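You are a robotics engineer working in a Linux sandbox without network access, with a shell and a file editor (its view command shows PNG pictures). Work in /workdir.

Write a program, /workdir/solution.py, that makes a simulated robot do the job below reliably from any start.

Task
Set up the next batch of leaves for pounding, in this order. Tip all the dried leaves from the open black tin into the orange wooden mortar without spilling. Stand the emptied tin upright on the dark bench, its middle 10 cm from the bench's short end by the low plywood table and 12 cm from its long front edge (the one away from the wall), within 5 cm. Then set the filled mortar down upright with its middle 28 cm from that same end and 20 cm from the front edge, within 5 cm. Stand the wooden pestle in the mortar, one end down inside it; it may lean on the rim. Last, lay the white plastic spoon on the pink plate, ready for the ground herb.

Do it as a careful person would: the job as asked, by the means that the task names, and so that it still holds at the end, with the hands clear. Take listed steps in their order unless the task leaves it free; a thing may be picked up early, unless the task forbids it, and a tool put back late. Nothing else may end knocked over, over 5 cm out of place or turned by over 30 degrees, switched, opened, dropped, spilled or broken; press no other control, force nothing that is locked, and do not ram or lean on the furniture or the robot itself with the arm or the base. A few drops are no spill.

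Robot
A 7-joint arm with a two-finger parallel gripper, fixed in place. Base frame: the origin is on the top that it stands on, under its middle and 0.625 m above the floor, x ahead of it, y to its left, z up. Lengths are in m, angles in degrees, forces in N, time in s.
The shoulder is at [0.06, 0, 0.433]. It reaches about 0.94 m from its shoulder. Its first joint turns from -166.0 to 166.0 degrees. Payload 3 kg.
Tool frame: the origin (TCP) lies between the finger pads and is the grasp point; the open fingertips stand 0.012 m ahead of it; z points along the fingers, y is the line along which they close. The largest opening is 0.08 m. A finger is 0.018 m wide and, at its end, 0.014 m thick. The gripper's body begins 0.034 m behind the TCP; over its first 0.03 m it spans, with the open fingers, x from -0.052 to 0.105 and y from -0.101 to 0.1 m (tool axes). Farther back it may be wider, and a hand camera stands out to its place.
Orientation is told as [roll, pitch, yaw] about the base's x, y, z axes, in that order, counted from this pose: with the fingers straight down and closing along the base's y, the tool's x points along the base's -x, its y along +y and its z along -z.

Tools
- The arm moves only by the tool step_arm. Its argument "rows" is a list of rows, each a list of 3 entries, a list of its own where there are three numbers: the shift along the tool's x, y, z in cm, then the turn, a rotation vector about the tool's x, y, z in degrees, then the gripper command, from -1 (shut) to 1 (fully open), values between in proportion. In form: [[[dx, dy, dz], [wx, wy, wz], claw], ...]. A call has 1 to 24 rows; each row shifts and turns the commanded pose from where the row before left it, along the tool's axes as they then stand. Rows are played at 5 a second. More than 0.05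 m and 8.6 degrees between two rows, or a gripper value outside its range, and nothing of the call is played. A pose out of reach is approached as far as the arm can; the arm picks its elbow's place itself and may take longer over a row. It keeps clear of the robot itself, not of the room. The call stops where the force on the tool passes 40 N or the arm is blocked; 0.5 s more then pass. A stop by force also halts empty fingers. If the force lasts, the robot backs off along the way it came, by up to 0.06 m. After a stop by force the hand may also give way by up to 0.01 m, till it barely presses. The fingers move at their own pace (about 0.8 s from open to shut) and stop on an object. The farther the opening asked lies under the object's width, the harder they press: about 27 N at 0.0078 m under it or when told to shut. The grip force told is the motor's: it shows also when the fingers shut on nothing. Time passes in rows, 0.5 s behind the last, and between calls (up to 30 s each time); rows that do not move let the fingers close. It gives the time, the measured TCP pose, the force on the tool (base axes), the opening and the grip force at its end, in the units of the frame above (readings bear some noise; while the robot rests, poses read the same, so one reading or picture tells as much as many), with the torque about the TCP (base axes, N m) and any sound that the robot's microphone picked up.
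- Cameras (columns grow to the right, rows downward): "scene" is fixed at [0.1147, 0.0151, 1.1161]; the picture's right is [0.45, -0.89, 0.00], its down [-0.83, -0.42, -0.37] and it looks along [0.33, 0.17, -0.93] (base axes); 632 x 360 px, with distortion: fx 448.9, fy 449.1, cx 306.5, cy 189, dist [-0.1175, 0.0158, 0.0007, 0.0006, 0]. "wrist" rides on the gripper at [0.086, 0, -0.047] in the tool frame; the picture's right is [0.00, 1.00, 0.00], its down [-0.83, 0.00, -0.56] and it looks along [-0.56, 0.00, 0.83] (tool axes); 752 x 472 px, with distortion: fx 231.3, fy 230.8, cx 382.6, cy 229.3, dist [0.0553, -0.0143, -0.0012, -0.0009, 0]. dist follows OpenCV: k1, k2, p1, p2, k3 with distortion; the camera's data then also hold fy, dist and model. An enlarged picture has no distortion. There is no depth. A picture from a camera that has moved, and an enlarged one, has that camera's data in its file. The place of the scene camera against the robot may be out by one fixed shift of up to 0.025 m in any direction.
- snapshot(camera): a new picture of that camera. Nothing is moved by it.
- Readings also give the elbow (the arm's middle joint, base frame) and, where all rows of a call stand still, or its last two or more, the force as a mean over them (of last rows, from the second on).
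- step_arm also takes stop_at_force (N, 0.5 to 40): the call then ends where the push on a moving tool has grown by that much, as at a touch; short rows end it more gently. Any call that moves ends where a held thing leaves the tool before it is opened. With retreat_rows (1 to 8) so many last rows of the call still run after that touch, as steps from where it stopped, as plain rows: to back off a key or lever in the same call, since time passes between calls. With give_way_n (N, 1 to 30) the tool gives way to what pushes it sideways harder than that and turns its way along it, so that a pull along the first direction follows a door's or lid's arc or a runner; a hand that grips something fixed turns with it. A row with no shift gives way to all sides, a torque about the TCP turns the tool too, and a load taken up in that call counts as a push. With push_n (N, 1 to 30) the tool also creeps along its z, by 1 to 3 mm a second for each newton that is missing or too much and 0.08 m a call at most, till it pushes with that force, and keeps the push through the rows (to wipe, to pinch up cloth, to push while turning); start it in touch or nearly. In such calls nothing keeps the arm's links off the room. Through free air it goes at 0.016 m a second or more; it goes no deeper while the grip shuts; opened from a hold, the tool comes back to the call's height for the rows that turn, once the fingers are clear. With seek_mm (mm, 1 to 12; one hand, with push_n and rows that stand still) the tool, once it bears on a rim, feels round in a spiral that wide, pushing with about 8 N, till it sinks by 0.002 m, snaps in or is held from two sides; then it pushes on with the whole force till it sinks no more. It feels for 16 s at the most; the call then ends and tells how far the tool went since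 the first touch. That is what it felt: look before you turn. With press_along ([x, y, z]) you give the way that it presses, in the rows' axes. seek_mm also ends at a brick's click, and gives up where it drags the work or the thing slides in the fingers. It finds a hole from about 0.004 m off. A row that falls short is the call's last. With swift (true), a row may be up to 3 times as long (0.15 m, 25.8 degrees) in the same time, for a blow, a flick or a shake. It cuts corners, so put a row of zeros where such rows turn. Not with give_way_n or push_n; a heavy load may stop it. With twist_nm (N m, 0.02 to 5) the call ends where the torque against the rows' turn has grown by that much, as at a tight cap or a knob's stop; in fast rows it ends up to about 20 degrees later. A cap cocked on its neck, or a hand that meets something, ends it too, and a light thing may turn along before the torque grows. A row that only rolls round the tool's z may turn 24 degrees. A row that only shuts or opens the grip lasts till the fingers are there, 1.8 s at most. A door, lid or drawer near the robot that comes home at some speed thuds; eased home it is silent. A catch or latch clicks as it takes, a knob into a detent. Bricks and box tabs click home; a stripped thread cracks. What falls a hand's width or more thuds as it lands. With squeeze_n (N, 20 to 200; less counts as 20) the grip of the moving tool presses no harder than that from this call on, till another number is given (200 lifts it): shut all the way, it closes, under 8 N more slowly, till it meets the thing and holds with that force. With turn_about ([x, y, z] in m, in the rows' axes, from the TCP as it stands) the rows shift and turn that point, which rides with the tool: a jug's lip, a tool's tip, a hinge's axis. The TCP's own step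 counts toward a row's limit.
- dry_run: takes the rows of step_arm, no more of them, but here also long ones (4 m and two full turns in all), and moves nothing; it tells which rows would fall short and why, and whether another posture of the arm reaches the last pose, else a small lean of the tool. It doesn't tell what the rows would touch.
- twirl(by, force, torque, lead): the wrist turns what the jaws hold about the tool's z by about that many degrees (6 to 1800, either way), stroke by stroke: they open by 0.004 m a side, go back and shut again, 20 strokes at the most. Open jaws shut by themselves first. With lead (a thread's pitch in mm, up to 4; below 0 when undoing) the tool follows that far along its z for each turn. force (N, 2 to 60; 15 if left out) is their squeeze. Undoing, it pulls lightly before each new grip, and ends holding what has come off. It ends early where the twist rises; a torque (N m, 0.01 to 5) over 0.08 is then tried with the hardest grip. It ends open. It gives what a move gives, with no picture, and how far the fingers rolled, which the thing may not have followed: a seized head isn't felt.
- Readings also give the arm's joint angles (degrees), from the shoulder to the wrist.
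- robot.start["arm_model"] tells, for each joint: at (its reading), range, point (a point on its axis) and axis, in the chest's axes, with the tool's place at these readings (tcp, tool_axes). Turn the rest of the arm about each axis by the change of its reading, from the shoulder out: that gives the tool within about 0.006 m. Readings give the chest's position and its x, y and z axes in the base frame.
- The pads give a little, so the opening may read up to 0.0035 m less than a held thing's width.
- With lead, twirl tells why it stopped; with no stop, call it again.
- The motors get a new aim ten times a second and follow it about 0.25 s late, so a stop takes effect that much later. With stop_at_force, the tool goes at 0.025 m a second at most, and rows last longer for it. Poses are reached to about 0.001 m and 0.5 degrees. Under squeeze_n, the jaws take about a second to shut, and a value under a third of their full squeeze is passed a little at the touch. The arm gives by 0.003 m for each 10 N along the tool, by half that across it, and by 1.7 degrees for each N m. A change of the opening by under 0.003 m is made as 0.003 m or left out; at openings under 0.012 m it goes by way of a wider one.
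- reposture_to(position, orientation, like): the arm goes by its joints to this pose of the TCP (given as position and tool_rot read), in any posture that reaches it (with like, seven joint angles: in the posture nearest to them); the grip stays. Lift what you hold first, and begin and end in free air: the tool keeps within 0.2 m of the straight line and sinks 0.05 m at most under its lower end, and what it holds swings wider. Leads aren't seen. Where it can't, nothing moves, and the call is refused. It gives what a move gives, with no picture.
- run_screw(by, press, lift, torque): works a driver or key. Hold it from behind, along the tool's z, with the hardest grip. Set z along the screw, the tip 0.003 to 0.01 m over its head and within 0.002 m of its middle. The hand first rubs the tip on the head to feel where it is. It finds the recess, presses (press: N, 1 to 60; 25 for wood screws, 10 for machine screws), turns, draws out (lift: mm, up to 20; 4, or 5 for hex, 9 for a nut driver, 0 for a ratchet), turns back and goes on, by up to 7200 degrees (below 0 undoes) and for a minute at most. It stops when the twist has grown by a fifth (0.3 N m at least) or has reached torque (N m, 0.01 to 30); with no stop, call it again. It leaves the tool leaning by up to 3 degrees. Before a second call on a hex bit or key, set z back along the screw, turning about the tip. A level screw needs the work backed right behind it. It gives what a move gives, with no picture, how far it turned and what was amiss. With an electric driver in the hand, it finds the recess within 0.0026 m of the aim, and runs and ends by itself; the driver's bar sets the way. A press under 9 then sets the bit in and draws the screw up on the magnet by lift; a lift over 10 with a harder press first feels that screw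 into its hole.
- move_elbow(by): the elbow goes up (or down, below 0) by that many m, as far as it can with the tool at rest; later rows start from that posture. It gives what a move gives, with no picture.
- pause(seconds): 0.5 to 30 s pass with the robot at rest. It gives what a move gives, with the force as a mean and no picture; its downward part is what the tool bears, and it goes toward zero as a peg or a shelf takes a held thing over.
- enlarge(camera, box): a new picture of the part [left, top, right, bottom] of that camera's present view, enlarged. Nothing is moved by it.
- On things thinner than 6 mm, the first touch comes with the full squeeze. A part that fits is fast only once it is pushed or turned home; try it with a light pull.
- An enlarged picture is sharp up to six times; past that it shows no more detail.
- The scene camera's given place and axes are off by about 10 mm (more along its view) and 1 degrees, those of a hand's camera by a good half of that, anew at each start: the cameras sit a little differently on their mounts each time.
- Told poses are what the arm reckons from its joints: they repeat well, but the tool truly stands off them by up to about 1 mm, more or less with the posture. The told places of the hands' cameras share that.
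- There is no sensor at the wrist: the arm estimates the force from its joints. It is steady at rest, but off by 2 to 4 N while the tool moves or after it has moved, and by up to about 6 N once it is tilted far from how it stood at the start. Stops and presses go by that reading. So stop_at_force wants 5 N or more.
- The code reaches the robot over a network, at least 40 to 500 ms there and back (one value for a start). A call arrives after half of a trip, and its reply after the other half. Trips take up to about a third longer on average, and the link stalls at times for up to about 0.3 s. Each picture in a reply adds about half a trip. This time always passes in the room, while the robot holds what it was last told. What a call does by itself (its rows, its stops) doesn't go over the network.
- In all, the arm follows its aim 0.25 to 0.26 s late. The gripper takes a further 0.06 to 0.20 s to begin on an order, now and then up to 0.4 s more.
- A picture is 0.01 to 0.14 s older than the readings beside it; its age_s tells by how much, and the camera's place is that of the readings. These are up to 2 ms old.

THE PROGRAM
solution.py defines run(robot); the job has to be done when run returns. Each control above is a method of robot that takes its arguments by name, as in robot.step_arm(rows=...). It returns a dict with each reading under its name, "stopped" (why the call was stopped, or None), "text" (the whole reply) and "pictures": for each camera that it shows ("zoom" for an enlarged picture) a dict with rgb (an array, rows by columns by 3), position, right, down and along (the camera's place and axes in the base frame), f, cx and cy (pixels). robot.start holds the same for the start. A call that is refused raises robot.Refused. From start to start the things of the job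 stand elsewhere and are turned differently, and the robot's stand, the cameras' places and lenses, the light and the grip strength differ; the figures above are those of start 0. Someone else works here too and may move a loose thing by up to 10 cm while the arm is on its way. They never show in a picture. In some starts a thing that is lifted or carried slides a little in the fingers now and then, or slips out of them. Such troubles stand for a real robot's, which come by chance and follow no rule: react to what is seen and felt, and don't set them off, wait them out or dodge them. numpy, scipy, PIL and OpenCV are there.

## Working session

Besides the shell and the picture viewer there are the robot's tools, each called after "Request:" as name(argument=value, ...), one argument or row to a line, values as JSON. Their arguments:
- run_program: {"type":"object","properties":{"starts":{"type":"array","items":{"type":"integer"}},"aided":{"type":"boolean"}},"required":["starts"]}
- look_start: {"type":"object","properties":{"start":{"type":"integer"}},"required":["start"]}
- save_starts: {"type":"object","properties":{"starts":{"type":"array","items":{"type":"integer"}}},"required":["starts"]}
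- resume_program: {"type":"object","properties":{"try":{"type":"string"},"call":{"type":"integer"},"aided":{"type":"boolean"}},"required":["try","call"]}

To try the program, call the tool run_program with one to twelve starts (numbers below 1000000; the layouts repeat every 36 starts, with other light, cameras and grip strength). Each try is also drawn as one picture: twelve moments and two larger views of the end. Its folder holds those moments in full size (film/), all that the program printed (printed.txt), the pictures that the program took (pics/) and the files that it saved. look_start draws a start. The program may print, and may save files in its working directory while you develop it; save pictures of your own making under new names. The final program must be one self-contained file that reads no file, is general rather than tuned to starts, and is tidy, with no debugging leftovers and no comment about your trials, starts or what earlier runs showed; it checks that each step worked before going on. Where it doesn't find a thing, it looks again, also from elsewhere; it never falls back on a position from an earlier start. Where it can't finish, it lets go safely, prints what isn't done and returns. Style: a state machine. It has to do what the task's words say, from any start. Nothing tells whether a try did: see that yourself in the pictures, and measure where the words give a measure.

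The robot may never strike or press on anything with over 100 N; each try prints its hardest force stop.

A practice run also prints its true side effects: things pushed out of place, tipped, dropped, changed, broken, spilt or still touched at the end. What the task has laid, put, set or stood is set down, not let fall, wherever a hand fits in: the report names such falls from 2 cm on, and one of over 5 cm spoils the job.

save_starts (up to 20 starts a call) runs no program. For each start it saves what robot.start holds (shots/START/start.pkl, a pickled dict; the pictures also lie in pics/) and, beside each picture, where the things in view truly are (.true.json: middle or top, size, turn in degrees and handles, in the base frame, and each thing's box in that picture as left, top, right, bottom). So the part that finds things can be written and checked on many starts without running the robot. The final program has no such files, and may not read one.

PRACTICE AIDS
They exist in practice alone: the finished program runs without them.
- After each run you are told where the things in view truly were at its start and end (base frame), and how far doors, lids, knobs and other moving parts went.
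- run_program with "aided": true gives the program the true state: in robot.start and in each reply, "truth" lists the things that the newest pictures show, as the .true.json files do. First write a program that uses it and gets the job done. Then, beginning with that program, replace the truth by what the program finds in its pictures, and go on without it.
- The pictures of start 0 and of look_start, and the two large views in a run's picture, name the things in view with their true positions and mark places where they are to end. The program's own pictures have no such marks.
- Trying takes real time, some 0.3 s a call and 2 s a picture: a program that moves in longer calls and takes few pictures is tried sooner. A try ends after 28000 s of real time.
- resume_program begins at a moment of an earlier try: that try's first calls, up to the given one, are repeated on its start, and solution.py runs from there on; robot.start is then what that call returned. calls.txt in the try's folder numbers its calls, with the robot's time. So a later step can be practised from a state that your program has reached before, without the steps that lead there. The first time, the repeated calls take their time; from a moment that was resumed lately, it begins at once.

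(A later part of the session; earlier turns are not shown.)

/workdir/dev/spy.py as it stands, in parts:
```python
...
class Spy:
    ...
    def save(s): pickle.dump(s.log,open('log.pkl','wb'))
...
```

Request:
run_program(
  starts=[200,201,202,203,204,205,206,207,208,209,210,211],
  aided=false,
)

```text
start 200: the program ran to its end; ended at 271 s after 147 calls; force stops 0; side effects: none; picture: runs/020_start200/film.png
truly, at the start (base frame, m): dried leaf tin middle [0.644, 0.359, 0.181], turned -53.0 degrees; wooden mortar middle [0.376, 0.154, 0.181], turned 180.0 degrees; bench front strip top [0.88, 0.445, 0.124], turned 180.0 degrees; wooden pestle middle [0.577, 0.137, 0.141], turned -74.0 degrees; mortar top [0.376, 0.154, 0.151], turned 180.0 degrees; plastic spoon middle [0.323, 0.304, 0.126], turned 71.0 degrees; pink plate middle [0.55, -0.075, 0.136], turned 173.0 degrees; scale power key middle [0.435, 0.058, 0.137], slid to -0.0 (shut 0.0, open 0.001); scale tare key middle [0.399, 0.053, 0.137], slid to -0.0 (shut 0.0, open 0.001); pocket scale middle [0.42, 0.032, 0.132], turned -173.0 degrees; sealer jaw middle [0.351, 0.043, 0.135], turned to 14.7 degrees (shut 15.0, open 0.0); sealer power key middle [0.298, 0.082, 0.145], slid to -0.0 (shut 0.0, open 0.002); heat sealer middle [0.319, 0.052, 0.135], turned -66.0 degrees; filter bag pack middle [0.396, -0.072, 0.129], turned 168.0 degrees
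truly, at the end (base frame, m): dried leaf tin middle [0.351, 0.453, 0.181], turned -21.0 degrees; wooden mortar middle [0.535, 0.374, 0.18], turned 147.0 degrees; bench front strip top [0.88, 0.445, 0.124], turned 180.0 degrees; wooden pestle middle [0.557, 0.356, 0.235], turned 141.0 degrees; plastic spoon middle [0.549, -0.06, 0.131], turned -35.0 degrees; pink plate middle [0.551, -0.075, 0.136], turned 173.0 degrees; lid middle [0.77, 0.21, 0.134], turned 180.0 degrees
truly, parts that move: scale power key slides from 0 (shut) to 1 (open) mm: -0 at the start, -0 to -0 on the way, -0 at the end; scale tare key slides from 0 (shut) to 1 (open) mm: -0 at the start, -0 to -0 on the way, -0 at the end; sealer jaw turns from 15 (shut) to 0 (open) degrees: 14.7 at the start, 14.7 to 14.7 on the way, 14.7 at the end; sealer power key slides from 0 (shut) to 2 (open) mm: -0 at the start, -0 to -0 on the way, -0 at the end
The job is done.

start 201: the program ran to its end; ended at 292 s after 150 calls; force stops 0; side effects: none; picture: runs/020_start201/film.png
truly, at the start (base frame, m): dried leaf tin middle [0.525, 0.494, 0.181], turned -55.0 degrees; wooden mortar middle [0.376, 0.154, 0.181], turned 180.0 degrees; bench front strip top [0.88, 0.445, 0.124], turned 180.0 degrees; wooden pestle middle [0.577, 0.137, 0.141], turned -74.0 degrees; mortar top [0.376, 0.154, 0.151], turned 180.0 degrees; plastic spoon middle [0.384, 0.314, 0.126], turned 86.0 degrees; pink plate middle [0.55, -0.075, 0.136], turned 173.0 degrees
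truly, at the end (base frame, m): dried leaf tin middle [0.352, 0.452, 0.181], turned -40.0 degrees; wooden mortar middle [0.534, 0.373, 0.18], turned 145.0 degrees; bench front strip top [0.88, 0.445, 0.124], turned 180.0 degrees; wooden pestle middle [0.559, 0.352, 0.24], turned 145.0 degrees; plastic spoon middle [0.55, -0.062, 0.131], turned -35.0 degrees; pink plate middle [0.551, -0.075, 0.136], turned 173.0 degrees; lid middle [0.77, 0.21, 0.134], turned 180.0 degrees
truly, parts that move: sealer jaw turns from 15 (shut) to 0 (open) degrees: 14.7 at the start, 14.7 to 14.7 on the way, 14.7 at the end; scale power key slides from 0 (shut) to 1 (open) mm: -0 at the start, -0 to -0 on the way, -0 at the end; scale tare key slides from 0 (shut) to 1 (open) mm: -0 at the start, -0 to -0 on the way, -0 at the end; sealer power key slides from 0 (shut) to 2 (open) mm: -0 at the start, -0 to -0 on the way, -0 at the end
The job is done.

start 202: the program ran to its end; ended at 399 s after 191 calls; force stops 0; side effects: none; picture: runs/020_start202/film.png
truly, at the start (base frame, m): dried leaf tin middle [0.395, 0.481, 0.181], turned 37.0 degrees; wooden mortar middle [0.376, 0.154, 0.181], turned 180.0 degrees; bench front strip top [0.88, 0.445, 0.124], turned 180.0 degrees; wooden pestle middle [0.577, 0.137, 0.141], turned -74.0 degrees; mortar top [0.376, 0.154, 0.151], turned 180.0 degrees; plastic spoon middle [0.366, 0.32, 0.126], turned 171.0 degrees; pink plate middle [0.55, -0.075, 0.136], turned 173.0 degrees
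truly, at the end (base frame, m): dried leaf tin middle [0.352, 0.464, 0.181], turned 70.0 degrees; wooden mortar middle [0.536, 0.374, 0.18], turned 147.0 degrees; bench front strip top [0.88, 0.445, 0.124], turned 180.0 degrees; wooden pestle middle [0.548, 0.399, 0.234], turned -101.0 degrees; plastic spoon middle [0.553, -0.062, 0.132], turned -7.0 degrees; pink plate middle [0.55, -0.075, 0.136], turned 173.0 degrees; lid middle [0.77, 0.21, 0.134], turned 180.0 degrees
truly, parts that move: sealer jaw turns from 15 (shut) to 0 (open) degrees: 14.7 at the start, 14.7 to 14.7 on the way, 14.7 at the end; scale tare key slides from 0 (shut) to 1 (open) mm: -0 at the start, -0 to -0 on the way, -0 at the end; sealer power key slides from 0 (shut) to 2 (open) mm: -0 at the start, -0 to -0 on the way, -0 at the end; scale power key slides from 0 (shut) to 1 (open) mm: -0 at the start, -0 to -0 on the way, -0 at the end
take_tin: the arm was stopped: stopped in row 7: the held thing left the tool; the commanded pose is now the measured one
lay_spoon: the arm was stopped: stopped in row 9: the held thing left the tool; the commanded pose is now the measured one
The job is done.

start 203: the program ran to its end; ended at 322 s after 172 calls; force stops 0; side effects: none; picture: runs/020_start203/film.png
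truly, at the start (base frame, m): dried leaf tin middle [0.55, 0.31, 0.181], turned 180.0 degrees; wooden mortar middle [0.376, 0.154, 0.181], turned 180.0 degrees; bench front strip top [0.88, 0.445, 0.124], turned 180.0 degrees; wooden pestle middle [0.577, 0.137, 0.141], turned -74.0 degrees; mortar top [0.376, 0.154, 0.151], turned 180.0 degrees; plastic spoon middle [0.348, 0.349, 0.126], turned -43.0 degrees; pink plate middle [0.55, -0.075, 0.136], turned 173.0 degrees
truly, at the end (base frame, m): dried leaf tin middle [0.349, 0.463, 0.181], turned 160.0 degrees; wooden mortar middle [0.535, 0.375, 0.18], turned 147.0 degrees; wooden pestle middle [0.553, 0.351, 0.236], turned 131.0 degrees; mortar top [0.535, 0.375, 0.15], turned 147.0 degrees; plastic spoon middle [0.552, -0.062, 0.131], turned -6.0 degrees; pink plate middle [0.55, -0.075, 0.136], turned 173.0 degrees; lid middle [0.77, 0.21, 0.134], turned 180.0 degrees
truly, parts that move: sealer jaw turns from 15 (shut) to 0 (open) degrees: 14.7 at the start, 14.7 to 14.7 on the way, 14.7 at the end; scale power key slides from 0 (shut) to 1 (open) mm: -0 at the start, -0 to -0 on the way, -0 at the end; scale tare key slides from 0 (shut) to 1 (open) mm: -0 at the start, -0 to -0 on the way, -0 at the end; sealer power key slides from 0 (shut) to 2 (open) mm: -0 at the start, -0 to -0 on the way, -0 at the end
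The job is done.

start 204: the program ran to its end; ended at 330 s after 169 calls; force stops 0; side effects: none; picture: runs/020_start204/film.png
truly, at the start (base frame, m): dried leaf tin middle [0.728, 0.361, 0.181], turned 58.0 degrees; wooden mortar middle [0.376, 0.154, 0.181], turned 180.0 degrees; wooden pestle middle [0.577, 0.137, 0.141], turned -74.0 degrees; mortar top [0.376, 0.154, 0.151], turned 180.0 degrees; plastic spoon middle [0.376, 0.308, 0.126], turned -136.0 degrees; pink plate middle [0.55, -0.075, 0.136], turned 173.0 degrees; scale tare key middle [0.399, 0.053, 0.137], slid to -0.0 (shut 0.0, open 0.001)
truly, at the end (base frame, m): dried leaf tin middle [0.361, 0.453, 0.181], turned -180.0 degrees; wooden mortar middle [0.533, 0.374, 0.18], turned 147.0 degrees; wooden pestle middle [0.557, 0.353, 0.239], turned 144.0 degrees; mortar top [0.533, 0.374, 0.15], turned 147.0 degrees; plastic spoon middle [0.55, -0.063, 0.131], turned 145.0 degrees; pink plate middle [0.55, -0.075, 0.136], turned 173.0 degrees; lid middle [0.77, 0.21, 0.134], turned 180.0 degrees
truly, parts that move: scale tare key slides from 0 (shut) to 1 (open) mm: -0 at the start, -0 to -0 on the way, -0 at the end; sealer power key slides from 0 (shut) to 2 (open) mm: -0 at the start, -0 to -0 on the way, -0 at the end; sealer jaw turns from 15 (shut) to 0 (open) degrees: 14.7 at the start, 14.7 to 14.7 on the way, 14.7 at the end; scale power key slides from 0 (shut) to 1 (open) mm: -0 at the start, -0 to -0 on the way, -0 at the end
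take_tin: the arm was stopped: stopped in row 6: the held thing left the tool; the commanded pose is now the measured one
The job is done.

start 205: the program ran to its end; ended at 276 s after 148 calls; force stops 0; side effects: none; picture: runs/020_start205/film.png
truly, at the start (base frame, m): dried leaf tin middle [0.69, 0.389, 0.181], turned -28.0 degrees; wooden mortar middle [0.376, 0.154, 0.181], turned 180.0 degrees; bench front strip top [0.88, 0.445, 0.124], turned 180.0 degrees; wooden pestle middle [0.577, 0.137, 0.141], turned -74.0 degrees; mortar top [0.376, 0.154, 0.151], turned 180.0 degrees; plastic spoon middle [0.37, 0.3, 0.126], turned -21.0 degrees; pink plate middle [0.55, -0.075, 0.136], turned 173.0 degrees
truly, at the end (base frame, m): dried leaf tin middle [0.357, 0.463, 0.181], turned 90.0 degrees; wooden mortar middle [0.533, 0.374, 0.18], turned 153.0 degrees; bench front strip top [0.88, 0.445, 0.124], turned 180.0 degrees; wooden pestle middle [0.555, 0.35, 0.24], turned 134.0 degrees; mortar top [0.533, 0.374, 0.15], turned 153.0 degrees; plastic spoon middle [0.549, -0.061, 0.131], turned 145.0 degrees; pink plate middle [0.55, -0.075, 0.136], turned 173.0 degrees; lid middle [0.77, 0.21, 0.134], turned 180.0 degrees
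truly, parts that move: sealer jaw turns from 15 (shut) to 0 (open) degrees: 14.7 at the start, 14.7 to 14.7 on the way, 14.7 at the end; scale power key slides from 0 (shut) to 1 (open) mm: -0 at the start, -0 to -0 on the way, -0 at the end; scale tare key slides from 0 (shut) to 1 (open) mm: -0 at the start, -0 to -0 on the way, -0 at the end; sealer power key slides from 0 (shut) to 2 (open) mm: -0 at the start, -0 to -0 on the way, -0 at the end
The job is done.

start 206: the program ran to its end; ended at 331 s after 160 calls; force stops 0; side effects: none; picture: runs/020_start206/film.png
truly, at the start (base frame, m): dried leaf tin middle [0.683, 0.468, 0.181], turned 25.0 degrees; wooden mortar middle [0.45, 0.153, 0.181], turned -94.0 degrees; bench front strip top [0.88, 0.445, 0.124], turned 180.0 degrees; wooden pestle middle [0.577, 0.137, 0.141], turned -74.0 degrees; mortar top [0.45, 0.153, 0.151], turned -94.0 degrees; plastic spoon middle [0.382, 0.307, 0.126], turned 53.0 degrees; pink plate middle [0.55, -0.075, 0.136], turned 173.0 degrees; scale tare key middle [0.399, 0.053, 0.137], slid to -0.0 (shut 0.0, open 0.001); sealer power key middle [0.298, 0.082, 0.145], slid to -0.0 (shut 0.0, open 0.002); sealer jaw middle [0.351, 0.043, 0.135], turned to 14.7 degrees (shut 15.0, open 0.0); pocket scale middle [0.42, 0.032, 0.132], turned -173.0 degrees; heat sealer middle [0.319, 0.052, 0.135], turned -66.0 degrees
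truly, at the end (base frame, m): dried leaf tin middle [0.354, 0.454, 0.181], turned 70.0 degrees; wooden mortar middle [0.538, 0.373, 0.18], turned -151.0 degrees; wooden pestle middle [0.566, 0.356, 0.24], turned 150.0 degrees; plastic spoon middle [0.554, -0.063, 0.131], turned -35.0 degrees; pink plate middle [0.55, -0.075, 0.136], turned 173.0 degrees; lid middle [0.77, 0.21, 0.134], turned 180.0 degrees; scale power key middle [0.435, 0.058, 0.137], slid to -0.0 (shut 0.0, open 0.001); scale tare key middle [0.399, 0.053, 0.137], slid to -0.0 (shut 0.0, open 0.001); sealer power key middle [0.298, 0.082, 0.145], slid to -0.0 (shut 0.0, open 0.002)
truly, parts that move: scale tare key slides from 0 (shut) to 1 (open) mm: -0 at the start, -0 to -0 on the way, -0 at the end; sealer power key slides from 0 (shut) to 2 (open) mm: -0 at the start, -0 to -0 on the way, -0 at the end; sealer jaw turns from 15 (shut) to 0 (open) degrees: 14.7 at the start, 14.7 to 14.7 on the way, 14.7 at the end; scale power key slides from 0 (shut) to 1 (open) mm: -0 at the start, -0 to -0 on the way, -0 at the end
The job is done.

start 207: the program ran to its end; ended at 287 s after 147 calls; force stops 0; side effects: none; picture: runs/020_start207/film.png
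truly, at the start (base frame, m): dried leaf tin middle [0.592, 0.372, 0.181], turned -55.0 degrees; wooden mortar middle [0.376, 0.154, 0.181], turned 180.0 degrees; bench front strip top [0.88, 0.445, 0.124], turned 180.0 degrees; wooden pestle middle [0.577, 0.137, 0.141], turned -74.0 degrees; plastic spoon middle [0.311, 0.302, 0.126], turned 93.0 degrees; pink plate middle [0.55, -0.075, 0.136], turned 173.0 degrees
truly, at the end (base frame, m): dried leaf tin middle [0.352, 0.452, 0.181], turned -20.0 degrees; wooden mortar middle [0.535, 0.373, 0.18], turned 147.0 degrees; bench front strip top [0.88, 0.445, 0.124], turned 180.0 degrees; wooden pestle middle [0.558, 0.353, 0.237], turned 145.0 degrees; plastic spoon middle [0.551, -0.064, 0.131], turned -5.0 degrees; pink plate middle [0.55, -0.075, 0.136], turned 173.0 degrees; lid middle [0.77, 0.21, 0.134], turned 180.0 degrees
truly, parts that move: sealer jaw turns from 15 (shut) to 0 (open) degrees: 14.7 at the start, 14.7 to 14.7 on the way, 14.7 at the end; scale power key slides from 0 (shut) to 1 (open) mm: -0 at the start, -0 to -0 on the way, -0 at the end; scale tare key slides from 0 (shut) to 1 (open) mm: -0 at the start, -0 to -0 on the way, -0 at the end; sealer power key slides from 0 (shut) to 2 (open) mm: -0 at the start, -0 to -0 on the way, -0 at the end
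The job is done.

start 208: the program ran to its end; ended at 276 s after 148 calls; force stops 0; side effects: none; picture: runs/020_start208/film.png
truly, at the start (base frame, m): dried leaf tin middle [0.693, 0.354, 0.181], turned 176.0 degrees; wooden mortar middle [0.376, 0.154, 0.181], turned 180.0 degrees; bench front strip top [0.88, 0.445, 0.124], turned 180.0 degrees; wooden pestle middle [0.577, 0.137, 0.141], turned -74.0 degrees; mortar top [0.376, 0.154, 0.151], turned 180.0 degrees; plastic spoon middle [0.365, 0.274, 0.126], turned 11.0 degrees; pink plate middle [0.55, -0.075, 0.136], turned 173.0 degrees
truly, at the end (base frame, m): dried leaf tin middle [0.353, 0.453, 0.181], turned -110.0 degrees; wooden mortar middle [0.534, 0.374, 0.18], turned 124.0 degrees; wooden pestle middle [0.559, 0.356, 0.237], turned 149.0 degrees; plastic spoon middle [0.549, -0.062, 0.131], turned 175.0 degrees; pink plate middle [0.55, -0.075, 0.136], turned 173.0 degrees; lid middle [0.77, 0.21, 0.134], turned 180.0 degrees
truly, parts that move: scale power key slides from 0 (shut) to 1 (open) mm: -0 at the start, -0 to -0 on the way, -0 at the end; scale tare key slides from 0 (shut) to 1 (open) mm: -0 at the start, -0 to -0 on the way, -0 at the end; sealer power key slides from 0 (shut) to 2 (open) mm: -0 at the start, -0 to -0 on the way, -0 at the end; sealer jaw turns from 15 (shut) to 0 (open) degrees: 14.7 at the start, 14.7 to 14.7 on the way, 14.7 at the end
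The job is done.

start 209: the program ran to its end; ended at 342 s after 147 calls; force stops 0; side effects: none; picture: runs/020_start209/film.png
truly, at the start (base frame, m): dried leaf tin middle [0.328, 0.348, 0.181], turned 0.0 degrees; wooden mortar middle [0.376, 0.154, 0.181], turned 180.0 degrees; bench front strip top [0.88, 0.445, 0.124], turned 180.0 degrees; wooden pestle middle [0.577, 0.137, 0.141], turned -74.0 degrees; mortar top [0.376, 0.154, 0.151], turned 180.0 degrees; plastic spoon middle [0.391, 0.28, 0.126], turned 180.0 degrees; pink plate middle [0.55, -0.075, 0.136], turned 173.0 degrees
truly, at the end (base frame, m): dried leaf tin middle [0.351, 0.453, 0.181], turned 0.0 degrees; wooden mortar middle [0.533, 0.373, 0.18], turned 148.0 degrees; wooden pestle middle [0.554, 0.351, 0.238], turned 140.0 degrees; mortar top [0.533, 0.373, 0.15], turned 148.0 degrees; plastic spoon middle [0.548, -0.063, 0.131], turned -7.0 degrees; pink plate middle [0.551, -0.075, 0.136], turned 173.0 degrees; lid middle [0.77, 0.21, 0.134], turned 180.0 degrees
truly, parts that move: scale power key slides from 0 (shut) to 1 (open) mm: -0 at the start, -0 to -0 on the way, -0 at the end; scale tare key slides from 0 (shut) to 1 (open) mm: -0 at the start, -0 to -0 on the way, -0 at the end; sealer power key slides from 0 (shut) to 2 (open) mm: -0 at the start, -0 to -0 on the way, -0 at the end; sealer jaw turns from 15 (shut) to 0 (open) degrees: 14.7 at the start, 14.7 to 14.7 on the way, 14.7 at the end
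The job is done.

start 210: the program ran to its end; ended at 279 s after 145 calls; force stops 0; side effects: none; picture: runs/020_start210/film.png
truly, at the start (base frame, m): dried leaf tin middle [0.431, 0.493, 0.181], turned -57.0 degrees; wooden mortar middle [0.376, 0.154, 0.181], turned -180.0 degrees; bench front strip top [0.88, 0.445, 0.124], turned -180.0 degrees; wooden pestle middle [0.577, 0.137, 0.141], turned -74.0 degrees; mortar top [0.376, 0.154, 0.151], turned -180.0 degrees; plastic spoon middle [0.374, 0.315, 0.126], turned -97.0 degrees; pink plate middle [0.55, -0.075, 0.136], turned 173.0 degrees; filter bag pack middle [0.396, -0.072, 0.129], turned 168.0 degrees; pocket scale middle [0.42, 0.032, 0.132], turned -173.0 degrees; scale power key middle [0.435, 0.058, 0.137], slid to -0.0 (shut 0.0, open 0.001); scale tare key middle [0.399, 0.053, 0.137], slid to -0.0 (shut 0.0, open 0.001); stacked drawstring tea bag middle [0.732, -0.09, 0.204], turned 178.0 degrees; stacked drawstring tea bag middle [0.728, -0.134, 0.202], turned 177.0 degrees
truly, at the end (base frame, m): dried leaf tin middle [0.351, 0.452, 0.181], turned -20.0 degrees; wooden mortar middle [0.545, 0.373, 0.18], turned 147.0 degrees; bench front strip top [0.88, 0.445, 0.124], turned -180.0 degrees; wooden pestle middle [0.57, 0.351, 0.241], turned 142.0 degrees; plastic spoon middle [0.554, -0.064, 0.131], turned 145.0 degrees; pink plate middle [0.551, -0.075, 0.136], turned 173.0 degrees; lid middle [0.77, 0.21, 0.134], turned -180.0 degrees; sealed sachet middle [0.719, 0.036, 0.172], turned 176.0 degrees
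truly, parts that move: scale power key slides from 0 (shut) to 1 (open) mm: -0 at the start, -0 to -0 on the way, -0 at the end; scale tare key slides from 0 (shut) to 1 (open) mm: -0 at the start, -0 to -0 on the way, -0 at the end; sealer power key slides from 0 (shut) to 2 (open) mm: -0 at the start, -0 to -0 on the way, -0 at the end; sealer jaw turns from 15 (shut) to 0 (open) degrees: 14.7 at the start, 14.7 to 14.7 on the way, 14.7 at the end
The job is done.

start 211: the program ran to its end; ended at 280 s after 151 calls; force stops 0; side effects: none; picture: runs/020_start211/film.png
truly, at the start (base frame, m): dried leaf tin middle [0.608, 0.396, 0.181], turned 70.0 degrees; wooden mortar middle [0.376, 0.154, 0.181], turned 180.0 degrees; bench front strip top [0.88, 0.445, 0.124], turned 180.0 degrees; wooden pestle middle [0.577, 0.137, 0.141], turned -74.0 degrees; mortar top [0.376, 0.154, 0.151], turned 180.0 degrees; plastic spoon middle [0.384, 0.326, 0.126], turned 151.0 degrees; pink plate middle [0.55, -0.075, 0.136], turned 173.0 degrees
truly, at the end (base frame, m): dried leaf tin middle [0.351, 0.464, 0.181], turned 180.0 degrees; wooden mortar middle [0.534, 0.374, 0.18], turned 150.0 degrees; wooden pestle middle [0.56, 0.354, 0.241], turned 140.0 degrees; plastic spoon middle [0.552, -0.061, 0.131], turned -35.0 degrees; pink plate middle [0.55, -0.075, 0.136], turned 173.0 degrees; lid middle [0.77, 0.21, 0.134], turned 180.0 degrees
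truly, parts that move: sealer jaw turns from 15 (shut) to 0 (open) degrees: 14.7 at the start, 14.7 to 14.7 on the way, 14.7 at the end; scale power key slides from 0 (shut) to 1 (open) mm: -0 at the start, -0 to -0 on the way, -0 at the end; scale tare key slides from 0 (shut) to 1 (open) mm: -0 at the start, -0 to -0 on the way, -0 at the end; sealer power key slides from 0 (shut) to 2 (open) mm: -0 at the start, -0 to -0 on the way, -0 at the end
The job is done.
```

View /workdir/runs/020_start202/film.png

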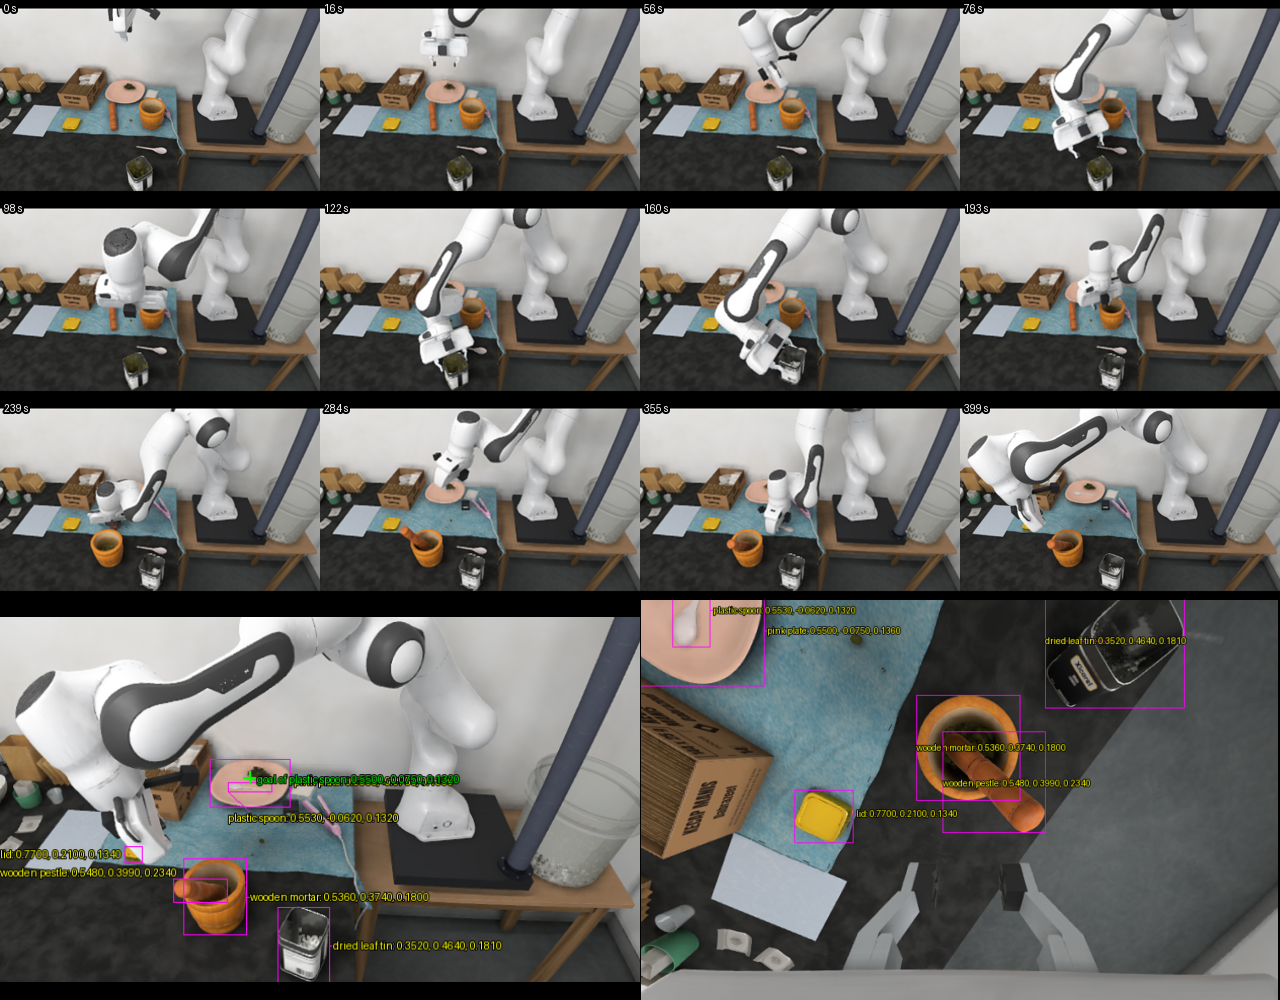

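```bash
cd /workdir; ls runs/020_start202 runs/020_start202/film; cat runs/020_start202/printed.txt; sed -n 25,60p runs/020_start202/calls.txt | cut -c1-220; echo ...; tail -50 runs/020_start202/calls.txt | cut -c1-200
```

```text
runs/020_start202:
calls.txt
film
film.png
pics
printed.txt
solution.py

runs/020_start202/film:
00_0s.png
01_16s.png
02_56s.png
03_76s.png
04_98s.png
05_122s.png
06_160s.png
07_193s.png
08_239s.png
09_284s.png
10_355s.png
11_399s.png
take_tin: the arm was stopped: stopped in row 7: the held thing left the tool; the commanded pose is now the measured one
lay_spoon: the arm was stopped: stopped in row 9: the held thing left the tool; the commanded pose is now the measured one
The job is done.
25 36.6 s snapshot
26 56.2 s reposture_to
27 57.4 s step_arm
28 57.6 s snapshot
29 61.1 s reposture_to
30 62.4 s step_arm
31 62.7 s snapshot
32 67.1 s reposture_to
33 68.3 s step_arm
34 69.5 s step_arm
35 69.8 s snapshot
36 75.5 s step_arm
37 77.3 s step_arm
38 77.6 s snapshot
39 81.1 s step_arm
40 82.8 s step_arm
41 83.0 s snapshot
42 85.3 s step_arm
43 86.5 s step_arm
44 89.6 s step_arm
45 91.8 s reposture_to
46 93.7 s reposture_to
47 94.9 s step_arm
48 95.2 s snapshot
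49 98.2 s reposture_to
50 100.0 s reposture_to
51 101.2 s step_arm
52 101.5 s snapshot
53 104.9 s reposture_to
54 106.0 s step_arm
55 107.8 s step_arm
56 108.1 s snapshot
57 113.9 s step_arm
58 115.7 s step_arm
59 116.0 s snapshot
60 119.7 s step_arm
...
142 297.4 s snapshot
143 302.5 s step_arm
144 302.9 s snapshot
145 306.0 s step_arm
146 307.2 s step_arm
147 310.6 s step_arm
148 311.7 s step_arm
149 313.3 s step_arm
150 317.1 s step_arm
151 319.6 s step_arm
152 320.8 s step_arm
153 324.0 s step_arm
154 326.7 s reposture_to
155 327.8 s step_arm
156 328.1 s snapshot
157 331.3 s reposture_to
158 333.2 s step_arm
159 333.6 s snapshot
160 335.5 s reposture_to
161 336.8 s step_arm
162 337.0 s snapshot
163 343.3 s reposture_to
164 344.4 s step_arm
165 346.2 s step_arm
166 346.5 s snapshot
167 351.7 s step_arm
168 351.9 s snapshot
169 355.1 s step_arm
170 356.3 s step_arm
171 358.8 s step_arm
172 360.0 s step_arm
173 361.5 s step_arm
174 365.5 s step_arm
175 371.2 s step_arm
176 372.4 s step_arm
177 372.7 s snapshot
178 375.9 s step_arm
179 379.6 s step_arm
180 380.9 s step_arm
181 382.4 s step_arm
182 384.6 s step_arm
183 387.0 s reposture_to
184 388.2 s step_arm
185 388.5 s snapshot
186 392.7 s reposture_to
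187 394.7 s step_arm
188 394.9 s snapshot
189 397.4 s reposture_to
190 398.6 s step_arm
191 398.9 s snapshot
```

```bash
cd /workdir; ls runs/020_start202/pics | tr '\n' ' '; python - <<'EOF'
from PIL import Image
import glob
f=sorted(glob.glob('runs/020_start202/pics/*wrist*.png'))
a=[Image.open(x) for x in (f[1],f[-3])]
g=sorted(glob.glob('runs/020_start202/film/*.png'))
b=[Image.open(x) for x in (g[0],g[-1])]
print([i.size for i in a+b])
W=Image.new('RGB',(1504,472*2))
W.paste(a[0],(0,0));W.paste(a[1],(752,0))
for k,i in enumerate(b):
    w,h=i.size
    W.paste(i.crop((int(.25*w),int(.35*h),int(.62*w),int(.78*h))).resize((752,472),Image.LANCZOS),(752*k,472))
W.save('dev/m1.png')
EOF
```

```text
000_scene.json 000_scene.png 000_wrist.json 000_wrist.png 003_wrist.json 003_wrist.png 007_wrist.json 007_wrist.png 011_wrist.json 011_wrist.png 015_wrist.json 015_wrist.png 019_wrist.json 019_wrist.png 024_wrist.json 024_wrist.png 028_wrist.json 028_wrist.png 031_wrist.json 031_wrist.png 035_wrist.json 035_wrist.png 039_wrist.json 039_wrist.png 044_wrist.json 044_wrist.png 048_wrist.json 048_wrist.png 052_wrist.json 052_wrist.png 061_wrist.json 061_wrist.png 066_wrist.json 066_wrist.png 071_wrist.json 071_wrist.png 075_wrist.json 075_wrist.png 079_wrist.json 079_wrist.png 083_wrist.json 083_wrist.png 085_wrist.json 085_wrist.png 092_wrist.json 092_wrist.png 094_wrist.json 094_wrist.png 104_wrist.json 104_wrist.png 107_wrist.json 107_wrist.png 111_wrist.json 111_wrist.png 115_wrist.json 115_wrist.png 118_wrist.json 118_wrist.png 131_wrist.json 131_wrist.png 134_wrist.json 134_wrist.png 139_wrist.json 139_wrist.png 141_wrist.json 141_wrist.png 149_wrist.json 149_wrist.png 151_wrist.json 151_wrist.png 161_wrist.json 161_wrist.png 164_wrist.json 164_wrist.png 169_wrist.json 169_wrist.png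 173_wrist.json 173_wrist.png 176_wrist.json 176_wrist.png 189_wrist.json 189_wrist.png 192_wrist.json 192_wrist.png 196_wrist.json 196_wrist.png 200_wrist.json 200_wrist.png 202_wrist.json 202_wrist.png 212_wrist.json 212_wrist.png 221_wrist.json 221_wrist.png 224_wrist.json 224_wrist.png 228_wrist.json 228_wrist.png [(752, 472), (752, 472), (640, 400), (640, 400)]
```

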